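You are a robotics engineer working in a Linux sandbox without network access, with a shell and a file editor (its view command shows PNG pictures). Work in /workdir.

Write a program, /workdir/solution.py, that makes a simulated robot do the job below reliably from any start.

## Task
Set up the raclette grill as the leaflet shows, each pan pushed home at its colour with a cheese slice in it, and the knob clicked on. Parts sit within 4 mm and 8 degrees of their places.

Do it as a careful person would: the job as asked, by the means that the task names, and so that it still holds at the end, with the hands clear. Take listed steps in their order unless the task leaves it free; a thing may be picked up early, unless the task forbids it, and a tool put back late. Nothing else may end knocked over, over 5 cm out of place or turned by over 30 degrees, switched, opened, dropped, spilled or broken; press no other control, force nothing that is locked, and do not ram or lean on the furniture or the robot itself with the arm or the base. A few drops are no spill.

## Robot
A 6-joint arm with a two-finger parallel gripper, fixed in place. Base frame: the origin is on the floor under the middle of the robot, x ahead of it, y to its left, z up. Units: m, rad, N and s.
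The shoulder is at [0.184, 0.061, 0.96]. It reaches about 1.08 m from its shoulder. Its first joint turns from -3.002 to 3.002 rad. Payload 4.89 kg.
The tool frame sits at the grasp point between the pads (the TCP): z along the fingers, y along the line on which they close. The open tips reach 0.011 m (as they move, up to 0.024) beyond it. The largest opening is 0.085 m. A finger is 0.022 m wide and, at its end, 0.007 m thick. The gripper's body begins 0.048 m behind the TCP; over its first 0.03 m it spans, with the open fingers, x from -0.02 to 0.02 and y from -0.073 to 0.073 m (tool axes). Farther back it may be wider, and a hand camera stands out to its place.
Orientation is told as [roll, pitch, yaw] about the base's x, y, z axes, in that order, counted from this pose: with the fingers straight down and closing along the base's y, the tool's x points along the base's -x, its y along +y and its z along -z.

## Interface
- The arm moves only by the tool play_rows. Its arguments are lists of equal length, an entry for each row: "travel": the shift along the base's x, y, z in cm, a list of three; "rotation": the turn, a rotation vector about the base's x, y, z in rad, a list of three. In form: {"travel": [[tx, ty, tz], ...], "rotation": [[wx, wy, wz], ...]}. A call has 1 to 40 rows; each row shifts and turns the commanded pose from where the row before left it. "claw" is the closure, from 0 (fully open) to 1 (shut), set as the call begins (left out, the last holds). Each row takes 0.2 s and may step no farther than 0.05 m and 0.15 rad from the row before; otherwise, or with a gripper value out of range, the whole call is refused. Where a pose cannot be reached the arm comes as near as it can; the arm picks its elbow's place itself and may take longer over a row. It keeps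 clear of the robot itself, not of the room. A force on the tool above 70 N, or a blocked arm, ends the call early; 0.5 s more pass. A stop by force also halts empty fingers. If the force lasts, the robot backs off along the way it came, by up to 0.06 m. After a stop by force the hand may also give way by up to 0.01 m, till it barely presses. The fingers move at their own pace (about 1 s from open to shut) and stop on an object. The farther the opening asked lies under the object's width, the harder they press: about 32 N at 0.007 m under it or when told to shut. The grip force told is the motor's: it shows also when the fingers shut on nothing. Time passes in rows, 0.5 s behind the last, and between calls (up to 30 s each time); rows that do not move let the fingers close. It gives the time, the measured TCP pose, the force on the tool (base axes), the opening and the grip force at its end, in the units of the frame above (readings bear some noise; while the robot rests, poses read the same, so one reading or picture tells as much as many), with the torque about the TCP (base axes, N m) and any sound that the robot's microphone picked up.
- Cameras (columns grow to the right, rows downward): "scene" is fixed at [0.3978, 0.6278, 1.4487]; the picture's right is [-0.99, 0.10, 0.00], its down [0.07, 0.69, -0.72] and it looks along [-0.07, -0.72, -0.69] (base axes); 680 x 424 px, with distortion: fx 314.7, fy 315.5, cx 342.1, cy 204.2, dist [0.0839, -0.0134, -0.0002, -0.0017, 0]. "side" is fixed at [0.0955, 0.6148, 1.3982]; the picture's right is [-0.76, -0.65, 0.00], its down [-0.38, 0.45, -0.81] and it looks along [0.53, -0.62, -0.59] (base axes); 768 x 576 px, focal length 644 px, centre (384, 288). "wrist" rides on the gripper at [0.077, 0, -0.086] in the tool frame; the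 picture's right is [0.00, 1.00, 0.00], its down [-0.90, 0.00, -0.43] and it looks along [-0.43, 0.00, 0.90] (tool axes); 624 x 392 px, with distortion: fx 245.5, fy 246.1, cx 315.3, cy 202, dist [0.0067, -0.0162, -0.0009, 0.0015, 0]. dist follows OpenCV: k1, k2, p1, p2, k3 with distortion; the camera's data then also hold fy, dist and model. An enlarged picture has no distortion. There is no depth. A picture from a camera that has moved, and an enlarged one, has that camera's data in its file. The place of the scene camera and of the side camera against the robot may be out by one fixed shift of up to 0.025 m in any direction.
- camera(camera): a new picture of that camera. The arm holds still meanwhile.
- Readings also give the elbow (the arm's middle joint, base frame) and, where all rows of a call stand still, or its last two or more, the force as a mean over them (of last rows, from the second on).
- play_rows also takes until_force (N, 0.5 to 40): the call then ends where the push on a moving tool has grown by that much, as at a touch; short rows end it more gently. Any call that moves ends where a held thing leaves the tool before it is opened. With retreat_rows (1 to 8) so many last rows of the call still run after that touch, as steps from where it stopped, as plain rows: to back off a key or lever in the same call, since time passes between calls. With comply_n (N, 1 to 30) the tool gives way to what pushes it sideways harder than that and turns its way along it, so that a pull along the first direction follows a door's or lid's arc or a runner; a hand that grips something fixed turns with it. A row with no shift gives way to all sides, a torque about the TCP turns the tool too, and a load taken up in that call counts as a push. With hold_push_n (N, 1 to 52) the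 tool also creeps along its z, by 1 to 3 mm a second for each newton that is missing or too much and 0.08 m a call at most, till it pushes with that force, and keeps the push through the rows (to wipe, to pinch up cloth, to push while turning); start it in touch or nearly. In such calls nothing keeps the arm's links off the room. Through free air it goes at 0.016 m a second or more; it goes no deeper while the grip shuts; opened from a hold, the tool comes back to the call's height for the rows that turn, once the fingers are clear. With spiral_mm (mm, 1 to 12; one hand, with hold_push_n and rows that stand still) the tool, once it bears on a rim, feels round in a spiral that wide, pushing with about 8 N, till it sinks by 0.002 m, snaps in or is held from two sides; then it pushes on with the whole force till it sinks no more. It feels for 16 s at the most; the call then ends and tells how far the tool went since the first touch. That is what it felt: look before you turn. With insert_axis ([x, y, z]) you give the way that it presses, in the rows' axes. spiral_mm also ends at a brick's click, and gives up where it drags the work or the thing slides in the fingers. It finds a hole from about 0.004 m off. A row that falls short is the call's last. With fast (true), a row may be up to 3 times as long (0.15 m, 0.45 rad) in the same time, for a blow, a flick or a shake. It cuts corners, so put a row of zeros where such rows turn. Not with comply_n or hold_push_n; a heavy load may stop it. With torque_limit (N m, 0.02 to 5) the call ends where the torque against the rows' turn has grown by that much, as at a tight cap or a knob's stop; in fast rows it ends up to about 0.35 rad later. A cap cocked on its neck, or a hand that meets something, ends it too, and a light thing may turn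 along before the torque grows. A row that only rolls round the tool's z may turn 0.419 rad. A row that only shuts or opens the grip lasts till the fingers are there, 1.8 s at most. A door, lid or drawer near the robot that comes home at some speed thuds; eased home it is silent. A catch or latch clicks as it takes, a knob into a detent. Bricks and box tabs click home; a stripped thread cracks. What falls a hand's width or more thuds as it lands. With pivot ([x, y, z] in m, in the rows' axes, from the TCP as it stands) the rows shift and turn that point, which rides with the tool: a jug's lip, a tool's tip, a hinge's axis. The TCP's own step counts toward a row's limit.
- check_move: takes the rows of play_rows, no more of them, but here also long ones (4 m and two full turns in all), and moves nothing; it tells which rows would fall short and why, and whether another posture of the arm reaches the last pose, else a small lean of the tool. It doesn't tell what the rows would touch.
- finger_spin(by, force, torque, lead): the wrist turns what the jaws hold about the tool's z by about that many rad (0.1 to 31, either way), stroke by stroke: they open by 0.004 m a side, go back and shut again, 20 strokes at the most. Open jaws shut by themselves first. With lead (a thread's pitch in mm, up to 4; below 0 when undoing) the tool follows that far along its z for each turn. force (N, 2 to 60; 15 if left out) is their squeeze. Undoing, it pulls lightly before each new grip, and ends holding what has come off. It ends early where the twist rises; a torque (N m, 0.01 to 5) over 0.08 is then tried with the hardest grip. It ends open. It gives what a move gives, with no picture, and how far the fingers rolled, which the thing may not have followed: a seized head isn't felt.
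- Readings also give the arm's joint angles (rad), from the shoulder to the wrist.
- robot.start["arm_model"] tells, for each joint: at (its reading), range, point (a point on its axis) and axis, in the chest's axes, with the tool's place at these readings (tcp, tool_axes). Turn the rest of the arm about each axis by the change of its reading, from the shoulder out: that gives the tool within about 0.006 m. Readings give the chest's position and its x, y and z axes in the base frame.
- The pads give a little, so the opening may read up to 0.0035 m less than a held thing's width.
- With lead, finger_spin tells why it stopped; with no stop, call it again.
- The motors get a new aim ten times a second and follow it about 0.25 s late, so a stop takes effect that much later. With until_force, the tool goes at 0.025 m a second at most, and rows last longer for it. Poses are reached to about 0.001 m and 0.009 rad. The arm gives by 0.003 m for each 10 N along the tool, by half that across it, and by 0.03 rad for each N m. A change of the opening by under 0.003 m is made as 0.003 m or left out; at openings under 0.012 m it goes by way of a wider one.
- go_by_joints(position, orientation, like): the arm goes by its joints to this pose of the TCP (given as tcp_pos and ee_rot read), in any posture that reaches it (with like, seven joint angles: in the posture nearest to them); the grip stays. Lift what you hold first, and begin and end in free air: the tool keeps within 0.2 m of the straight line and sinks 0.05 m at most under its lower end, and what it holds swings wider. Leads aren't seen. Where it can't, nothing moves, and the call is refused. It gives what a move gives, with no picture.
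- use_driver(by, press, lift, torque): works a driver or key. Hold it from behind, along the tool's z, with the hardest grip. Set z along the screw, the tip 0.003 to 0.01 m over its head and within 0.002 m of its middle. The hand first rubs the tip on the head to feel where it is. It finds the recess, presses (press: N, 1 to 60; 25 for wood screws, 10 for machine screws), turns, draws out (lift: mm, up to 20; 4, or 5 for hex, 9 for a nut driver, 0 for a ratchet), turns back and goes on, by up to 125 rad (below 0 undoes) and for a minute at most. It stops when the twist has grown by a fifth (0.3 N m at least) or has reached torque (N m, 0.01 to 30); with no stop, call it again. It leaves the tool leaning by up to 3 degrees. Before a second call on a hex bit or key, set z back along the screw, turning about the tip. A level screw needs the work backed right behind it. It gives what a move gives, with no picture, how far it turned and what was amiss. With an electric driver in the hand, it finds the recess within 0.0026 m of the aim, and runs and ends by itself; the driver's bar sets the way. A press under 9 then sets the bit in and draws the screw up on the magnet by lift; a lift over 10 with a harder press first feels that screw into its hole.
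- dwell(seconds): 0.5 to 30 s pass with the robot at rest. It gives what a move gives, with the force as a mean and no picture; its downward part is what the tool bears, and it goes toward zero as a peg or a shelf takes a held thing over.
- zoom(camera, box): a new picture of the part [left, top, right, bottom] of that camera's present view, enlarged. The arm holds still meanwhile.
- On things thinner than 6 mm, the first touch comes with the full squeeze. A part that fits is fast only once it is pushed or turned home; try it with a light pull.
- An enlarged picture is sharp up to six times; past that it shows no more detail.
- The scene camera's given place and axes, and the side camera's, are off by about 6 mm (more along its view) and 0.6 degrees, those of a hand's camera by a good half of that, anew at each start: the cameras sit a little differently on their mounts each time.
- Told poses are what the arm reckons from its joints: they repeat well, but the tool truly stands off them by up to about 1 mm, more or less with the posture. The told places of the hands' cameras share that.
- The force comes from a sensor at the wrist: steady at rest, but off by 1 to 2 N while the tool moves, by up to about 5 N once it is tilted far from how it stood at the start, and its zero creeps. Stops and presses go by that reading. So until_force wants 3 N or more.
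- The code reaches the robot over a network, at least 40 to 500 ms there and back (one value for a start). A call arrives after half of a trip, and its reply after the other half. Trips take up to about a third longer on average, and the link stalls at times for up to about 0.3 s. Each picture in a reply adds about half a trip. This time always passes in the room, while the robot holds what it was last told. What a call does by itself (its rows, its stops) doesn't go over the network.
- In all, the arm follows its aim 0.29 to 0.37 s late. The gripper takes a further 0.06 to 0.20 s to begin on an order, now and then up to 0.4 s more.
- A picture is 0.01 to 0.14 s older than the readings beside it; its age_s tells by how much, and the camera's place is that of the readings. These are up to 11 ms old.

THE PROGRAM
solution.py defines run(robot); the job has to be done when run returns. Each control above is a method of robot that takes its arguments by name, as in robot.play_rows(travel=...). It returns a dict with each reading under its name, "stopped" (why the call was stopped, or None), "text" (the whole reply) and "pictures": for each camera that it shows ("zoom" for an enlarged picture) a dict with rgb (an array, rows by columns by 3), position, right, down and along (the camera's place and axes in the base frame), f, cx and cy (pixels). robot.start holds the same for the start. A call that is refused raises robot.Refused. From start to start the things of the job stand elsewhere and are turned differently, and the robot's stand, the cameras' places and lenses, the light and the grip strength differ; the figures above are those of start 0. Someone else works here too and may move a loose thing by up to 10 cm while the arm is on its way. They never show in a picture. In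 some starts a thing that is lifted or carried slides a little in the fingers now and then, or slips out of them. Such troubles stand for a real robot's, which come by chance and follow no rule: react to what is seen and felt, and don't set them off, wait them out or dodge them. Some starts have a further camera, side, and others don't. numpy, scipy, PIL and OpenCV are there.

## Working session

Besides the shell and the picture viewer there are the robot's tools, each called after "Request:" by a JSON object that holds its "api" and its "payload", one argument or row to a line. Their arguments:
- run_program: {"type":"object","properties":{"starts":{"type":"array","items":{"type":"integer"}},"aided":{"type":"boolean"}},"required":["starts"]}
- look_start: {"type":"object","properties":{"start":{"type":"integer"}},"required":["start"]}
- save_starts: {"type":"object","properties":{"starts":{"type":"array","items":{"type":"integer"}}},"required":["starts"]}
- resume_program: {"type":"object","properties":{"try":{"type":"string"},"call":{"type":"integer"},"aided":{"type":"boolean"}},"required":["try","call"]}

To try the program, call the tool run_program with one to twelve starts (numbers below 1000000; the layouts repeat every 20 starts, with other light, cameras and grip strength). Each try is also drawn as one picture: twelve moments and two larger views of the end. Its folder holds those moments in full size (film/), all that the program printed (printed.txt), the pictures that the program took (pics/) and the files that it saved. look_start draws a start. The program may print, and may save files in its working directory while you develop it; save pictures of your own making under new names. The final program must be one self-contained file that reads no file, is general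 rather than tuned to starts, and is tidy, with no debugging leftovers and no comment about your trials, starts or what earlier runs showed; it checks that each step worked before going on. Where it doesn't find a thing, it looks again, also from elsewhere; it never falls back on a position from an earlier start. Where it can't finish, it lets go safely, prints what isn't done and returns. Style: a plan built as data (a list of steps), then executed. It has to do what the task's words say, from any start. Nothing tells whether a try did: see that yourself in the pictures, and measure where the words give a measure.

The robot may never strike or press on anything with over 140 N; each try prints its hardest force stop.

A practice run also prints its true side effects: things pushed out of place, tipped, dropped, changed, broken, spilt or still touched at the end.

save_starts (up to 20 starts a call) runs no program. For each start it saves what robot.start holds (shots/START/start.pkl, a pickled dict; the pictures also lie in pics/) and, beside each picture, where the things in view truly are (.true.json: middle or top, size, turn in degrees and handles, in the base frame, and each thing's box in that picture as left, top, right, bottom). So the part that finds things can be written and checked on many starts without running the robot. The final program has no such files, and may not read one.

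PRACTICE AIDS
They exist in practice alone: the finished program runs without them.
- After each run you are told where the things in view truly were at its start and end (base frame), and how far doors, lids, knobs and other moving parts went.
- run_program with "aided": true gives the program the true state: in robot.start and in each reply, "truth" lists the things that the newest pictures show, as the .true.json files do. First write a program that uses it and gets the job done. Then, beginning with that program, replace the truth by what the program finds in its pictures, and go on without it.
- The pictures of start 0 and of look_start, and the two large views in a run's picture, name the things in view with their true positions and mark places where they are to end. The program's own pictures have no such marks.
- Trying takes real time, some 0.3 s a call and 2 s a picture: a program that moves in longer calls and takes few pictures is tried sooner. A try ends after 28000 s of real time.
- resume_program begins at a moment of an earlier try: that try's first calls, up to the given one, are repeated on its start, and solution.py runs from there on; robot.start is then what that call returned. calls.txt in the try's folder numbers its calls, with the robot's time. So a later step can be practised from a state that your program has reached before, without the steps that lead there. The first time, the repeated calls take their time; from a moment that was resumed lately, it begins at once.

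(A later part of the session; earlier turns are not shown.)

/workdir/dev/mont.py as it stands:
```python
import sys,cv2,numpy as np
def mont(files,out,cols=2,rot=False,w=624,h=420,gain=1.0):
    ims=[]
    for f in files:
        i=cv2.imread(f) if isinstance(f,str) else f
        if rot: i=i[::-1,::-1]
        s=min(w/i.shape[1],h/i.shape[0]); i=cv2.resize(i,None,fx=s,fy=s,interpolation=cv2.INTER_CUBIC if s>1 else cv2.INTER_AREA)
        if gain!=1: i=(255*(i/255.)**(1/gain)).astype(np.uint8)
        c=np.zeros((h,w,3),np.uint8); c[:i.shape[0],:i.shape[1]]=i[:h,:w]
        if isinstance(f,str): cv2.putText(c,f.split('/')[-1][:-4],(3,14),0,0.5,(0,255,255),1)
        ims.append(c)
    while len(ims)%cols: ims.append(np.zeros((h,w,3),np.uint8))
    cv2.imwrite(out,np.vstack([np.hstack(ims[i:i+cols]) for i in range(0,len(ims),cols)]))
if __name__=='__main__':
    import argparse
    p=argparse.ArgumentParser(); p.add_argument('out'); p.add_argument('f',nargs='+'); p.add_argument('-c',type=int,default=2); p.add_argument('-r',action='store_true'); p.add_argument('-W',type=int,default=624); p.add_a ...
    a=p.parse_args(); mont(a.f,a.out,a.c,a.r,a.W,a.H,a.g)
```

```bash
cd /workdir; ls; ls src dev
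```

```text
dev
pics
runs
shots
solution.py
src
start0
tools_view.py
v
dev:
ba.py
base.py
build.sh
col.py
colours.dat
dims.dat
dims.py
dims_state.dat
geo.py
labels.py
m1.py
m2.py
m3.py
mont.py
palette.py
rough.py
rough_lib.py
summ.py
t.py

src:
10_geometry.py
20_shapes.py
30_vision.py
```

```bash
cd /workdir; cat src/10_geometry.py src/20_shapes.py
```

```text
"""Sets up the raclette grill as its leaflet shows.

Every part is found by fitting its outline in pictures of the wrist camera, looked at again in
the fingers, eased into its place under a force guard, and checked there by picture.
Lengths are in mm and angles in degrees; a pose is a 4 x 4 matrix.
"""
import itertools
from dataclasses import dataclass, field

import cv2
import numpy as np
from scipy.spatial import ConvexHull
from scipy.spatial.transform import Rotation

inv = np.linalg.inv
norm = np.linalg.norm


# ---------------------------------------------------------------- poses and solids

def shift(x=0.0, y=0.0, z=0.0):
    pose = np.eye(4)
    pose[:3, 3] = x, y, z
    return pose


def turn(x=0.0, y=0.0, z=0.0):
    """The turn by the rotation vector (x, y, z)."""
    pose = np.eye(4)
    pose[:3, :3] = Rotation.from_rotvec([x, y, z], degrees=True).as_matrix()
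    return pose


def turn_of(pose):
    return Rotation.from_matrix(pose[:3, :3]).as_rotvec(degrees=True)


def spot(pose):
    return pose[:3, 3]


def moved(pose, points):
    return np.asarray(points, float) @ pose[:3, :3].T + pose[:3, 3]


def heading(pose):
    return np.degrees(np.arctan2(pose[1, 0], pose[0, 0]))


def slant(direction):
    """The angle between a unit vector and straight up."""
    return np.degrees(np.arccos(np.clip(direction[2], -1, 1)))


class Solid:
    """A convex piece of one colour (None: it only hides and obstructs)."""

    def __init__(self, colour, points):
        hull = ConvexHull(points)
        self.colour = colour
        self.points = hull.points[hull.vertices]
        self.planes = np.unique(hull.equations.round(5), axis=0)
        self.middle = (self.points.min(0) + self.points.max(0)) / 2
        self.radius = norm(self.points - self.middle, axis=1).max()

    def distance(self, points):
        """A lower bound of each point's distance, negative inside."""
        return (points @ self.planes[:, :3].T + self.planes[:, 3]).max(axis=1)

    def hides(self, eye, points, margin, beyond=1.0):
        """Whether the sight lines from eye to points pass through the solid grown by margin."""
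        start = self.planes[:, :3] @ eye + self.planes[:, 3] - margin
        rate = (points - eye) @ self.planes[:, :3].T
        crossing = -start / np.where(rate == 0, 1e-9, rate)
        enter = np.where(rate < 0, crossing, 0).max(axis=1)
        leave = np.where(rate >= 0, crossing, beyond).min(axis=1)
        return enter < leave


def block(colour, xs, ys, zs, corner=0.0, edge=0.0):
    """A box whose upright corners and whose level edges are rounded by these radii."""
    corner = max(corner, edge)
    arc = np.radians(np.linspace(0, 90, 7 if corner > 8 else 3))
    points = []
    for lean in np.radians([0, 45, 90] if edge else [0]):
        reach, rise = corner - edge * (1 - np.cos(lean)), edge * (1 - np.sin(lean))
        for i, j, z in itertools.product((0, 1), (0, 1), (zs[0] + rise, zs[1] - rise)):
            points += [(xs[i] + (2 * i - 1) * (reach * np.cos(a) - corner),
                        ys[j] + (2 * j - 1) * (reach * np.sin(a) - corner), z) for a in arc]
    return Solid(colour, np.array(points))


def about(middle, size):
    return middle - size / 2, middle + size / 2


# ---------------------------------------------------------------- the kit and the hand
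# Each part's frame lies under its middle. The grill's x points to its knob, its y to its back.

LANES = (-103.5, -34.5, 34.5, 103.5)
SLOTS = [(-155, y) for y in (40.5, 13.5, -13.5, -40.5)]
SHAFT = (155, -14.5)
PAN_COLOURS = ("red", "yellow", "green", "blue")
BOWL = 35.5

GRILL = [
    block("orange", (138, 172), (-55.5, 55.5), (4, 79.5), edge=2),
    block("orange", (-172, -138), (-55.5, 55.5), (4, 79.5)),
    block("orange", (-171, 171), (-55.5, 55.5), (4, 18)),
    block(None, (-138, 138), (-55.5, 55.5), (18, 20)),
    block(None, (-138, 138), (-55.5, -44), (66, 77)),
    block(None, (-138, 138), (44, 55.5), (66, 77)),
    block(None, (-138, 138), (33, 55.5), (20, 36)),
    block(None, (-138, 138), about(-15.5, 6), (57, 63)),
    block(None, (-138, 138), about(15.5, 6), (57, 63)),
    block(None, (-1.5, 1.5), (-53, 53), (70, 77)),
    block("line", about(SHAFT[0], 6), about(SHAFT[1], 6), (79.5, 88)),
    *[block("line", about(x, 11), about(y, 24.5), (79.5, 79.6)) for x, y in SLOTS],
]


def pan(colour):
    return [block(colour, (-8, 8), (-67, -7), (6, 18), edge=2),
            block("grey", (-31.5, 31.5), (4, 67), (0, 12), corner=6, edge=1),
            block(None, (-6.5, 6.5), (-7, 4), (8, 12))]


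PLATE = [block("grey", (-67, 67), (-52, 52), (0, 5)),
         block("black", (-22, 22), about(45, 12), (5, 28), edge=1.5)]
RIBBED = PLATE + [block("line", about(x, 3), (-44, 30), (5, 7)) for x in np.linspace(-56, 56, 9)]
PANCAKE = PLATE + [block("line", about(x, 54), about(-6, 54), (5, 6), corner=27) for x in (-32, 32)]
SLICE = [block("cheese", (-25, 25), (-25, 25), (0, 8), edge=1)]
KNOB = [block("grey", (-13.5, 13.5), (-13.5, 13.5), (0, 20), corner=13.5, edge=1.5)]
SCRAPER = [block("wood", (-6, 6), (-3.5, 3.5), (55, 112), edge=1.5),
           block("wood", (-10, 10), (-2, 2), (0, 55))]


def fingertip(opening):
    """How far the fingertips reach beyond the tool frame."""
    return np.sqrt(57.15 ** 2 - (opening / 2 - 6) ** 2) - 33


def pads(opening):
    """The two finger pads in the tool frame; their corners are rounded."""
    tip = fingertip(opening)
    flat = [block("line", (-11, 11), (tip - 37.5, tip), about(side * (opening / 2 + 3.25), 6.5), corner=PC)
            for side in (-1, 1)]
    return [Solid("line", solid.points[:, [0, 2, 1]]) for solid in flat]


def fingers(opening):
    """Bounds of the two fingers and their links in the tool frame."""
    tip, half = fingertip(opening), opening / 2

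    def piece(side, *sections):
        return Solid(None, [(x, side * y, z) for z, width, ys in sections for x in (-width, width) for y in ys])

    return [solid for side in (-1, 1) for solid in (
        piece(side, (tip, 9, (half, half + 6.5)), (tip - 7, 11, (half, half + 13)), (tip - 38, 13.5, (half, half + 16))),
        piece(side, (tip - 30, 13.5, (half + 3, half + 14)), (tip - 44, 13.5, (half, half + 31)),
              (-45, 20, (half / 2, half / 5 + 64)), (-100, 20, (0, 66))))]


PC = 4
HAND = [block(None, (-38, 38), (-38, 38), (-240, -85), corner=20), block(None, (-55, -33), (-25, 25), (-130, -83))]
CAMERA = [block(None, (64, 95), (-25, 25), (-125, -82))]
```

```bash
cd /workdir; cat src/30_vision.py; cat dev/t.py; cat dev/build.sh
```

```text
# ---------------------------------------------------------------- seeing

SHADES = {  # how each material looks, from deep shade to glare
    "grey": "100d0d 2b2929 47474a 595350 95918f e0e0e0",
    "green": "222812 2a4e21 388837 4da34d 6ebb6b",
    "blue": "131e39 1d3777 5b6481 366ccd 4f6db2",
    "tray": "2a1d14 4d2f1e 513727 98613c aa7852 937764",
    "table": "2e3d49 3d5b72 5b8094 8bb3c6",
    "orange": "5a2418 712614 512b23 922d13 d24f23 d65b32 e46a2b f58a3a fbad4b",
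    "red": "c41f1a d12922 af372d d9332b a65246",
    "yellow": "5e3e10 d6ad24 f4dd36 f0e149 fdfb7c",
    "wood": "a77643 d1a96a d8ba85 e4d4a5 f6f3d7",
    "cheese": "664e25 aa8537 cbad57 dcc675 d6d6a9 ece297",
}


def colour_tables():
    """For each material, how likely it is at each colour of a 64 x 64 x 64 cube."""
    def tint(rgb):
        r, g, b = np.log(np.float32(rgb) + 12).T
        return np.stack([r - g, g - b, (r + g + b) / 15], axis=1)

    cube = tint(np.indices((64, 64, 64)).reshape(3, -1).T * 4 + 2)
    likeness = {}
    for name, shades in SHADES.items():
        tints = tint([list(bytes.fromhex(shade)) for shade in shades.split()])
        gaps = [norm(cube - one, axis=1) / (0.06 + 0.08 * norm(one[:2])) for one in tints]
        likeness[name] = (1 + np.min(gaps, axis=0) ** 2 / 4) ** -4
    total = sum(likeness.values()) + 1e-4
    return {name: np.float32(value / total).reshape(64, 64, 64) for name, value in likeness.items()}


COLOURS = colour_tables()


def sample(image, pixels):
    flat = np.float32(pixels).reshape(len(pixels), -1, 2)
    values = cv2.remap(image, flat, None, cv2.INTER_LINEAR, borderMode=cv2.BORDER_REPLICATE)
    return values.reshape(pixels.shape[:-1] + image.shape[2:])


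class View:
    """One undistorted picture of the wrist camera, and the hand as it stood."""

    def __init__(self, picture, tool, opening, mount):
        axes = np.array([picture["right"], picture["down"], picture["along"]]).T
        self.told = shift(*1000 * np.array(picture["position"]))
        self.told[:3, :3] = Rotation.from_matrix(axes).as_matrix()
        self.mount, self.tool, self.opening = mount, tool, opening
        self.focal, self.centre = picture["f"], np.array([picture["cx"], picture["cy"]])
        self.rgb = cv2.GaussianBlur(np.float32(picture["rgb"]), (0, 0), 0.8)
        self.size = np.array(self.rgb.shape[1::-1])
        self.hand = (HAND + fingers(opening), tool)
        self.maps = {}

    @property
    def camera(self):
        return self.told @ self.mount

    def project(self, points):
        local = moved(inv(self.camera), points)
        return self.centre + self.focal * local[..., :2] / np.maximum(local[..., 2:], 1)

    def frames(self, pixels, margin=3):
        return ((pixels > margin) & (pixels < self.size - 1 - margin)).all(axis=-1)

    def map(self, colour):
        """Each pixel's likeness to a colour; "line" is an edge between any two colours."""
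        if colour not in self.maps:
            if colour == "line":
                self.maps[colour] = np.zeros(self.rgb.shape[:2], np.float32)
            elif colour == "black":
                self.maps[colour] = self.map("grey") * np.exp(-self.rgb.mean(axis=2) / 90)
            else:
                r, g, b = np.moveaxis(np.uint8(self.rgb) // 4, 2, 0)
                self.maps[colour] = COLOURS[colour][r, g, b]
        return self.maps[colour]


def outline(view, shape, pose, screens=(), spacing=6.0):
    """Points on the unhidden outline of each solid: (colour, points, outward directions)."""
    eye = spot(view.camera)
    pieces = []
    for solid in shape:
        if solid.colour:
            corners = moved(pose, solid.points)
            pixels = view.project(corners)
            ring = cv2.convexHull(np.float32(pixels), returnPoints=False)[:, 0]
            ring = np.append(ring, ring[0])
            way = np.r_[0, np.cumsum(norm(np.diff(pixels[ring], axis=0), axis=1))]
            stops = np.linspace(0, way[-1], int(np.clip(way[-1] / spacing, 8, 250)), endpoint=False)
            side = np.searchsorted(way, stops, side="right") - 1
            run = corners[ring[side + 1]] - corners[ring[side]]
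            points = corners[ring[side]] + run * ((stops - way[side]) / np.diff(way)[side])[:, None]
            outward = np.cross(run, points - eye)
            pieces.append((solid, points, outward / norm(outward, axis=1)[:, None]))
    owners = np.concatenate([[shape.index(solid)] * len(points) for solid, points, _ in pieces])
    colours = np.array([shape[owner].colour for owner in owners])
    points, outward = (np.vstack([piece[k] for piece in pieces]) for k in (1, 2))
    seen = np.ones(len(points), bool)
    for solids, place in [(shape, pose), *screens]:
        own = solids is shape and place is pose
        local_eye, local = moved(inv(place), eye), moved(inv(place), points + 0.6 * outward)
        rays = (local - local_eye) / norm(local - local_eye, axis=1)[:, None]
        for index, solid in enumerate(solids):
            near = norm(np.cross(rays, solid.middle - local_eye), axis=1) < solid.radius + 2
            near &= seen & ~(own & (owners == index))
            if near.any():
                blends = (colours[near] == solid.colour) & (solid.colour != "line")
                seen[near] = ~solid.hides(local_eye, local[near], -0.2 if own else 1.0,
                                          np.where(blends, 1.1, 1.0)[:, None])
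    return colours[seen], points[seen], outward[seen]


@dataclass
class Edges:
    """What a picture shows along an outline."""
    points: np.ndarray
    outward: np.ndarray
    gap: np.ndarray       # from the outline outward to the edge found
    trust: np.ndarray     # 0 to 1: how sharp that edge is, and how well its colours suit
    noise: np.ndarray

    def weights(self, reach):
        return self.trust / (1 + (self.gap / np.maximum(self.noise, reach / 4)) ** 2) / self.noise ** 2

    def support(self):
        return np.minimum(self.trust * 2.5, 1) * np.exp(-(self.gap / self.noise) ** 2 / 8)


def find_edges(view, shape, pose, reach, screens=()):
    """The likeliest edge within reach of each point of the outline."""
    colours, points, outward = outline(view, shape, pose, screens)
    framed = view.frames(view.project(points))
    colours, points, outward = colours[framed], points[framed], outward[framed]
    if not len(points):
        return Edges(points, outward, *np.zeros((3, 0)))
    across = view.project(points + outward) - view.project(points)
    pixel = 1 / norm(across, axis=1)
    side = int(np.clip(0.8 / np.median(pixel), 2, 5))
    span = int(reach / np.median(pixel)) + 2 + side
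    steps = np.arange(-span, span + 1)
    path = view.project(points)[:, None] + (across * pixel[:, None])[:, None] * steps[:, None]
    rgb = sample(view.rgb, path)
    around, change = cv2.blur(rgb, (2 * side + 3, 1)) + 15, np.gradient(rgb, axis=1)
    level = around.mean(axis=2)
    shading = change.mean(axis=2) / level
    slope = np.hypot(shading, 1.5 * norm(change - around * shading[..., None], axis=2) / level)
    sharp = slope / (slope + 0.018)
    suits = np.full(slope.shape, 0.5)
    for colour in set(colours) - {"line"}:
        likeness = sample(view.map(colour), path[colours == colour])
        drop = np.roll(likeness, side, axis=1) - np.roll(likeness, -side, axis=1)
        suits[colours == colour] = np.clip(0.1 * np.roll(likeness, side, axis=1) + drop, 0.02, 1)
    peak = (slope >= np.roll(slope, 1, axis=1)) & (slope > np.roll(slope, -1, axis=1))
    trust = sharp ** 2 * suits * peak * (abs(steps) <= span - side)
    best = np.argmax(trust * np.exp(-(steps / (span - side)) ** 2), axis=1).clip(1, 2 * span - 1)
    rows = np.arange(len(points))
    before, top, after = (slope[rows, best + k] for k in (-1, 0, 1))
    fine = np.clip((after - before) / (2 * (2 * top - before - after) + 1e-6), -0.5, 0.5)
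    return Edges(points, outward, (steps[best] + fine) * pixel, trust[rows, best], np.hypot(0.25, 0.5 * pixel))


def levers(edges, frame):
    """How each edge point moves outward with a shift and a turn of frame."""
    outward = edges.outward @ frame[:3, :3]
    return np.c_[outward, np.radians(np.cross(moved(inv(frame), edges.points), outward))]


def twist(amounts):
    return shift(*amounts[:3]) @ turn(*amounts[3:])


REACHES = (5, 4, 3, 2, 1.5, 1, 1)
INDEPENDENT = 0.1  # neighbouring outline points err alike, so each counts for less


def fit(views, shape, pose, spread, frame=None, screens=(), reaches=REACHES):
    """Refines a pose, which may be out by spread along and about the axes of frame.

    Gives the pose and the share of its outline that the pictures bear out.
    """
    frame = shift(*spot(pose)) if frame is None else frame
    relative, amounts = inv(frame) @ pose, np.zeros(6)
    stiffness = np.diag(1 / np.maximum(spread, 1e-3) ** 2)
    for reach in reaches:
        normal, pull = stiffness.copy(), -stiffness @ amounts
        for view in views:
            edges = find_edges(view, shape, pose, reach, [view.hand, *screens])
            rows = levers(edges, frame @ shift(*amounts[:3]))
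            weighted = rows.T * edges.weights(reach) * INDEPENDENT
            normal, pull = normal + weighted @ rows, pull + weighted @ edges.gap
        amounts = amounts + np.linalg.solve(normal, pull)
        pose = frame @ twist(amounts) @ relative
    support = np.concatenate([find_edges(view, shape, pose, 1, [view.hand, *screens]).support() for view in views])
    return pose, support.sum() / (len(support) + 10)


def calibrate(views, grill):
    """Finds how the camera truly sits on the hand, together with the grill's pose."""
    start, amounts = grill, np.zeros(12)
    stiffness = np.diag(1 / np.array([20, 20, 20, 0.01, 0.01, 5] + [3] * 3 + [0.5] * 3) ** 2)
    for reach in (8, 8, 6) + REACHES:
        normal, pull = stiffness.copy(), -stiffness @ amounts
        for view in views:
            for shape, pose, screens in ((GRILL, grill, [view.hand]), (pads(view.opening), view.tool, [])):
                edges = find_edges(view, shape, pose, reach, screens)
                rows = np.c_[levers(edges, grill) * (shape is GRILL), -levers(edges, view.camera)]
                weighted = rows.T * edges.weights(reach) * INDEPENDENT
                normal, pull = normal + weighted @ rows, pull + weighted @ edges.gap
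        amounts = amounts + np.linalg.solve(normal, pull)
        grill = start @ twist(amounts[:6])
        for view in views:
            view.mount = twist(amounts[6:])
    return views[0].mount, grill


def search(view, shape, poses, offsets, grain, screens=()):
    """For each pose, the offset at which the shape's colour best fills its outline: (score, pose)."""
    found, blurred = [], {}
    pixel = norm(spot(poses[0]) - spot(view.camera)) / view.focal
    for pose in poses:
        colours, points, outward = outline(view, shape, pose, screens, 2 * grain / pixel)
        scores, count = np.zeros(len(offsets)), np.sum((colours != "line") & (colours != "black"))
        for colour in set(colours) - {"line", "black"}:
            if colour not in blurred:
                blurred[colour] = cv2.GaussianBlur(view.map(colour), (0, 0), 0.4 * grain / pixel)
            rim, step = points[colours == colour], 0.8 * grain * outward[colours == colour]
            inner, outer = (view.project(offsets[:, None] + rim + k * step) for k in (-1, 1))
            contrast = sample(blurred[colour], inner) - sample(blurred[colour], outer)
            scores += (contrast * view.frames(outer, 0)).sum(axis=1) / (count + 5)
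        found.append((scores.max(), shift(*offsets[scores.argmax()]) @ pose))
    return found


import sys,pickle,glob,importlib.util,subprocess,numpy as np,cv2
subprocess.run(['/workdir/dev/build.sh','/tmp/sol_dev.py'])
sys.path.insert(0,'/tmp'); sys.path.insert(0,'/workdir/dev')
import sol_dev as S
from sol_dev import *
from mont import mont
np.set_printoptions(precision=2,suppress=True,linewidth=200)
def loadv(f,mount=None):
    d=pickle.load(open(f,'rb')); T=shift(*1000*np.array(d['tcp'])); T[:3,:3]=d['R']; pic=d['pic']
    if 'dist' in pic and np.any(pic['dist']):
        K=np.array([[pic['f'],0,pic['cx']],[0,pic['fy'],pic['cy']],[0,0,1]]); K2=K.copy(); K2[1,1]=pic['f']
        pic=dict(pic,rgb=cv2.undistort(pic['rgb'],K,np.array(pic['dist']),None,K2))
    v=View(pic,T,d.get('opening',0.085)*1000,np.eye(4) if mount is None else mount); v.raw=pic['rgb']; v.name=f; v.truth=d.get('truth'); return v
def draw(v,items,scale=2,g=1.2):
    im=cv2.resize((255*(v.raw[:,:,::-1]/255.)**(1/g)).astype(np.uint8),None,fx=scale,fy=scale,interpolation=cv2.INTER_CUBIC)
    for shape,T,*c in items:
        for s in shape:
            P=moved(T,s.points)
            if moved(inv(v.camera),P)[:,2].min()<5: continue
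            h=cv2.convexHull(np.float32((v.project(P)+0.5)*scale-0.5))
            cv2.polylines(im,[np.int32(h*16)],True,c[0] if c else ((0,255,0) if s.colour else (255,0,255)),1,cv2.LINE_AA,4)
    return im
def true_pose(t):
    n=t['name']; c=1000*np.array(t['centre']); T=shift(*c)@turn(z=t['yaw'])
    if 'slice' in n: return 'slice',SLICE,T@turn(x=t['tilt'])@shift(z=-4)
    T=T@shift(z=-500*t['size'][2])
    if 'grill' in n: return 'grill',GRILL,T
    if 'plate' in n: k=n.split()[0]; return k,RIBBED if k=='ribbed' else PANCAKE,T
    if 'pan' in n: return n.split()[0],pan(n.split()[0]),T
    if 'knob' in n: return 'knob',KNOB,T
    return 'scraper',SCRAPER,T
def corr2T(c): return shift(*1000*c[:3])@turn(*np.degrees(c[3:]))

def show_edges(v,shape,pose,screens=(),reach=1,scale=1,im=None):
    if im is None: im=draw(v,[],scale)
    e=find_edges(v,shape,pose,reach,list(screens)); sup=e.support()
    for p,q,s in zip(v.project(e.points),v.project(e.points+e.outward*e.gap[:,None]),sup):
        cv2.circle(im,tuple(np.int32(((p+.5)*scale-.5)*16)),16,(0,int(255*s),int(255*(1-s))),-1,cv2.LINE_AA,4)
    return im
#!/bin/bash
cd /workdir && cat src/[0-9]*.py > ${1:-solution.py}
```

```bash
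cd /workdir; cat dev/rough.py
```

```text
import numpy as np, cv2, pickle
from scipy.spatial.transform import Rotation as Rot
R0=np.diag([-1.,1,-1])
def Rz(a): return Rot.from_euler('z',a,degrees=True).as_matrix()
def Ry(a): return Rot.from_euler('y',a,degrees=True).as_matrix()
def Rx(a): return Rot.from_euler('x',a,degrees=True).as_matrix()
def ori(yaw=0,pitch=0,roll=0): return Rot.from_euler('xyz',[roll,pitch,yaw],degrees=True).as_matrix()@R0
class Arm:
    def __init__(s,robot):
        s.r=robot; s.take(robot.start); s.truth={}
    def take(s,o):
        s.o=o
        if 'tcp_pos' in o:
            s.p=np.array(o['tcp_pos']); s.R=Rot.from_euler('xyz',o['ee_rot']).as_matrix()@R0
        return o
    def log(s,tag,o):
        known=('time','tcp_pos','ee_rot','wrist_force','ft_torque','opening','gripper_force','joint','elbow','chest')
        extra=[l for l in o['text'].split('\n') if not l.startswith(known)]
        print(tag,o['time'],o['tcp_pos'],o['ee_rot'],'F',o['wrist_force'],o['ft_torque'],'op',o['opening'],o['gripper_force'],o['stopped'] or '',extra or '')
    def by(s,d,w=(0,0,0),step=0.04,rstep=0.14,rest=0,tag='by',**k):
        d=np.array(d,float); w=np.array(w,float)
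        n=max(1,int(np.ceil(max(np.linalg.norm(d)/step,np.linalg.norm(w)/rstep))))
        o=s.take(s.r.play_rows(travel=[list(d/n*100)]*n+[[0,0,0]]*rest,rotation=[list(w/n)]*n+[[0,0,0]]*rest,**k))
        s.log(tag,o); return o
    def go(s,p=None,R=None,**k):
        p=s.p if p is None else np.array(p,float); R=s.R if R is None else R
        return s.by(p-s.p,Rot.from_matrix(R@s.R.T).as_rotvec(),tag='go '+str(np.round(p,4)),**k)
    def grip(s,w):
        return s.by([0,0,0],claw=float(np.clip(1-w/0.085,0,1)),tag=f'grip {w}')
    def check(s,p,R):
        return s.r.check_move(travel=[list((np.array(p)-s.p)*100)],rotation=[list(Rot.from_matrix(R@s.R.T).as_rotvec())])
    def save(s,name,pic,truth=None):
        pickle.dump(dict(pic=pic,tcp=s.p,R=s.R,opening=s.o['opening'],truth=truth),open(name+'.pkl','wb'))
        cv2.imwrite(name+'.png',pic['rgb'][:,:,::-1])
    def shot(s,name,cam='wrist'):
        o=s.r.camera(camera=cam); s.save(name,o['pictures'][cam],o.get('truth')); return o
    def zoom(s,name,box,cam='wrist'):
        o=s.r.zoom(camera=cam,box=box); s.save(name,o['pictures']['zoom'],o.get('truth')); return o
    def watch(s,name,P,half=0.1,cam='side'):
        c=s.r.start['pictures'][cam] if cam in s.r.start['pictures'] else s.r.camera(camera=cam)['pictures'][cam]
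        q=np.array([c['right'],c['down'],c['along']])@(np.array(P)-c['position']); u=c['cx']+c['f']*q[0]/q[2]; v=c['cy']+c['f']*q[1]/q[2]; h=half*c['f']/q[2]
        H,W=c['rgb'].shape[:2]
        return s.zoom(name,[int(max(0,u-h*4/3)),int(max(0,v-h)),int(min(W,u+h*4/3)),int(min(H,v+h))],cam)
def tr(o,name): 
    for t in o['truth']:
        if name in t['name']: print('   TRUE',t['name'],t['centre'],t['yaw'],t['tilt'],t['foot_top_z'])
def box_zoom(a,name,lo,hi,maxz=6):
    import itertools
    P=np.array(list(itertools.product(*zip(lo,hi))))
    c=a.p+a.R@[0.077,0,-0.086]; A=a.R@np.array([[0,1,0],[-0.9027,0,-0.4301],[-0.4301,0,0.9027]]).T
    q=(P-c)@A; uv=q[:,:2]/q[:,2:]*246+[315,202]
    l,h=uv.min(0),uv.max(0); m=(l+h)/2; s=np.maximum((h-l)/2,[312/maxz,196/maxz])
    l=np.clip(m-s,0,[624,392]); h=np.clip(m+s,0,[624,392])
    return a.zoom(name,[int(l[0]),int(l[1]),int(h[0]),int(h[1])])
def camto(a,target,dist,yaw,pitch,off=0):
    R=ori(yaw,pitch); d=R@Ry(off)@np.array([-0.43,0,0.903]); p=np.array(target)-d*dist-R@[0.077,0,-0.086]
    return a.go(p,R,step=0.048)
def rows(a,wps,step=0.045,rstep=0.14):
    p,R,y,t=a.p,a.R,a.yaw,a.pitch; T=[];Wv=[]
    for (p1,y1,t1) in wps:
        p0,y0,t0=p,y,t; p1=np.array(p1,float)
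        n=max(1,int(np.ceil(max(np.linalg.norm(p1-p0)/step,np.radians(np.hypot(y1-y0,t1-t0))/rstep))))
        for k in range(1,n+1):
            s=k/n; q=p0+(p1-p0)*s; y=y0+(y1-y0)*s; t=t0+(t1-t0)*s; Q=ori(y,t)
            T.append(list((q-p)*100)); Wv.append(list(Rot.from_matrix(Q@R.T).as_rotvec())); p,R=q,Q
    return T,Wv
def path(a,*wps,step=0.045,tag='',**k):
    T,Wv=rows(a,wps,step,0.13)
    for i in range(0,len(T),40):
        o=a.take(a.r.play_rows(travel=T[i:i+40],rotation=Wv[i:i+40],**k)); a.log(tag,o)
        if o['stopped']: break
    a.yaw,a.pitch=wps[-1][1:]
    return o
def ok(a,*wps):
    T,Wv=rows(a,wps,0.25,0.7)
    return 'every row is in reach' in a.r.check_move(travel=T,rotation=Wv)['text']
def see(a,n,tag):
    o=a.r.camera(camera='wrist'); a.save(tag,o['pictures']['wrist'],o['truth'])
    for t in o['truth']: a.truth.setdefault(t['name'],[])
    L=[t for t in o['truth'] if n in t['name']]; L.sort(key=lambda t:np.linalg.norm(np.array(t['centre'])-a.p))
    if L:
        t=L[0]; print('  SEE',tag,t['name'],t['centre'],t['yaw'],t['tilt'],'tool',np.round((np.array(t['centre'])-a.p)@a.R*1000,1))
        return t
    print('  SEE',tag,'none')
def run(robot):
    a=Arm(robot); a.yaw=a.pitch=0; U=np.array([0,0,1.])
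    path(a,([0.56,0.05,1.14],0,12)); T=a.shot('survey')['truth']
    get=lambda n:[t for t in T if n in t['name']]
    g=get('grill')[0]; G=Rz(g['yaw']); O=np.array(g['centre'][:2]+[0.74])
    W=lambda X,Y,Z:O+G@np.array([X,Y,Z])/1000
    gy=g['yaw']+90
    def hover(name,tag,c,off,yaw,pitch,w):
        for k in range(2):
            path(a,([a.p[0],a.p[1],max(a.p[2],0.9)],a.yaw,a.pitch),(np.array([c[0],c[1],max(0.9,c[2]+off[2])])+[off[0],off[1],0],yaw,pitch),claw=1-w/0.085,tag='hover')
            t=see(a,name,tag)
            if t is None or np.linalg.norm(np.array(t['centre'])-c)<0.004: return t
            print('MOVED',name,c,t); c=np.array(t['centre'])
        return t
    S=sorted(t['centre'] for t in get('slice'))
    for i,n in enumerate(('red','yellow','green','blue')):
        c=np.array(S[i]); R=ori(0,-30); t=hover('slice',f's{i}h',c,[-0.02,0,0.1],0,-30,0.066); c=np.array(t['centre']); y=(t['yaw']+90+90)%180-90; R=ori(y,-30)
        p=c+U*0.011-R[:,2]*0.021
        path(a,(p+U*0.04,y,-30),(p,y,-30),tag='down'); a.grip(0.0475); see(a,'slice',f's{i}g')
        path(a,(p+U*0.07,y,-30),tag='lift'); see(a,'slice',f's{i}l')
        pan=get(n)[0]; b=np.array(pan['centre'])+Rz(pan['yaw'])@[0,0.0355,0]; b[2]=0.7485
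        for y in (-90,0,180):
            y=y+pan['yaw']; R=ori(y,35); h=Rz(y)@[-1,0,0]; u=h*np.cos(np.radians(25))-U*np.sin(np.radians(25))
            q=b+h*0.0235+U*0.006-u*0.036-R[:,2]*0.021
            if ok(a,(q+U*0.06,y,35),(q,y,35)): break
        path(a,(q+U*0.06,y,35),tag='over'); see(a,'slice',f's{i}o'); see(a,n,f's{i}p')
        path(a,(q+U*0.01,y,35),tag='down'); path(a,(q,y,35),step=0.004,until_force=4,tag='set'); a.grip(0.062)
        path(a,(q+U*0.07,y,35),tag='up'); see(a,'slice',f's{i}e'); see(a,n,f's{i}f')
    for i,n in enumerate(('red','yellow','green','blue')):
        t=hover(n,f'p{i}h',np.array(get(n)[0]['centre']),[0,-0.053,0.1],90,15,0.035); y=t['yaw']+90; R=ori(y,15)
        p=np.array(t['centre'])+Rz(t['yaw'])@[0,-0.053,-0.006]-R[:,2]*0.024+U*0.002
        path(a,(p+U*0.04,y,15),(p,y,15),tag='down'); a.grip(0); see(a,n,f'p{i}g')
        off=Rz(-t['yaw'])@(a.p-t['centre']); X=(-103.5,-34.5,34.5,103.5)[i]
        P=lambda Y,dz:W(X,Y,29+dz)+G@off
        path(a,(p+U*0.09,y,15),tag='lift'); see(a,n,f'p{i}l')
        path(a,(P(-130,85),gy,15),tag='carry'); see(a,n,f'p{i}o')
        path(a,(P(-130,1.5),gy,15),tag='lower'); path(a,(P(-36,1),gy,15),step=0.01,until_force=6,tag='in'); a.grip(0.03)
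        path(a,(a.p+U*0.1-G[:,1]*0.01,gy,15),tag='up'); see(a,n,f'p{i}e')
    for n,X in (('ribbed',-69),('pancake',69)):
        t=get(n)[0]; y=(t['yaw']+180)%360-180; y=y-180 if y>10 else y
        t=hover(n,n+'h',np.array(t['centre']),Rz(t['yaw'])@[0,0.045,0.14],y,0,0.035)
        p=np.array(t['centre'])+Rz(t['yaw'])@[0,0.045,0.02]; path(a,(p+U*0.04,y,0),(p,y,0),tag='down'); a.grip(0); see(a,n,n+'g')
        off=Rz(-t['yaw'])@(a.p-t['centre']); y2=y+(g['yaw']-t['yaw']+180)%360-180
        if y2<-200: y2+=360
        path(a,(p+U*0.11,y,0),tag='lift'); see(a,n,n+'l'); q=W(X,0,88)+G@off
        path(a,(q+U*0.04,y2,0),tag='carry'); see(a,n,n+'o'); path(a,(q-U*0.003,y2,0),step=0.005,until_force=4,tag='set'); a.grip(0.03)
        path(a,(q+U*0.1,y2,0),tag='up'); see(a,n,n+'e')
    t=hover('knob','kh',np.array(get('knob')[0]['centre']),[0,0,0.19],-135,0,0.045); c=np.array(t['centre']); c[2]=0.772
    path(a,(c,-135,0),tag='down'); a.grip(0); see(a,'knob','kg'); path(a,(c+U*0.13,-135,0),tag='lift'); see(a,'knob','kl')
    q=W(155,-14.5,120); path(a,(q+U*0.03,-135+gy+45,0),(q,-135+gy+45,0),tag='carry'); see(a,'knob','ko')
    path(a,(q-U*0.026,a.yaw,0),step=0.002,until_force=28,tag='press'); a.grip(0.045); path(a,(q+U*0.08,a.yaw,0),tag='up'); see(a,'knob','ke')
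    S=sorted(t['centre'] for t in get('scraper'))
    for i,Y in enumerate((40.5,13.5,-13.5,-40.5)):
        path(a,([a.p[0],a.p[1],0.95],a.yaw,0),tag='up')
        t=hover('scraper',f'c{i}h',np.array(S[i]),[0,0,0.15],-90,0,0.025); c=np.array(t['centre'])+U*0.06; y=t['yaw']
        path(a,(c+U*0.04,y,0),(c,y,0),tag='down'); a.grip(0); see(a,'scraper',f'c{i}g'); path(a,(c+U*0.13,y,0),tag='lift'); see(a,'scraper',f'c{i}l')
        q=W(-155,Y,156); path(a,(q+U*0.095,gy,0),(q+U*0.05,gy,0),tag='carry'); see(a,'scraper',f'c{i}o')
        path(a,(q-U*0.002,gy,0),step=0.005,until_force=4,tag='set'); a.grip(0.02); path(a,(q+U*0.06,gy,0),tag='up')
    print('\n'*3000)
```

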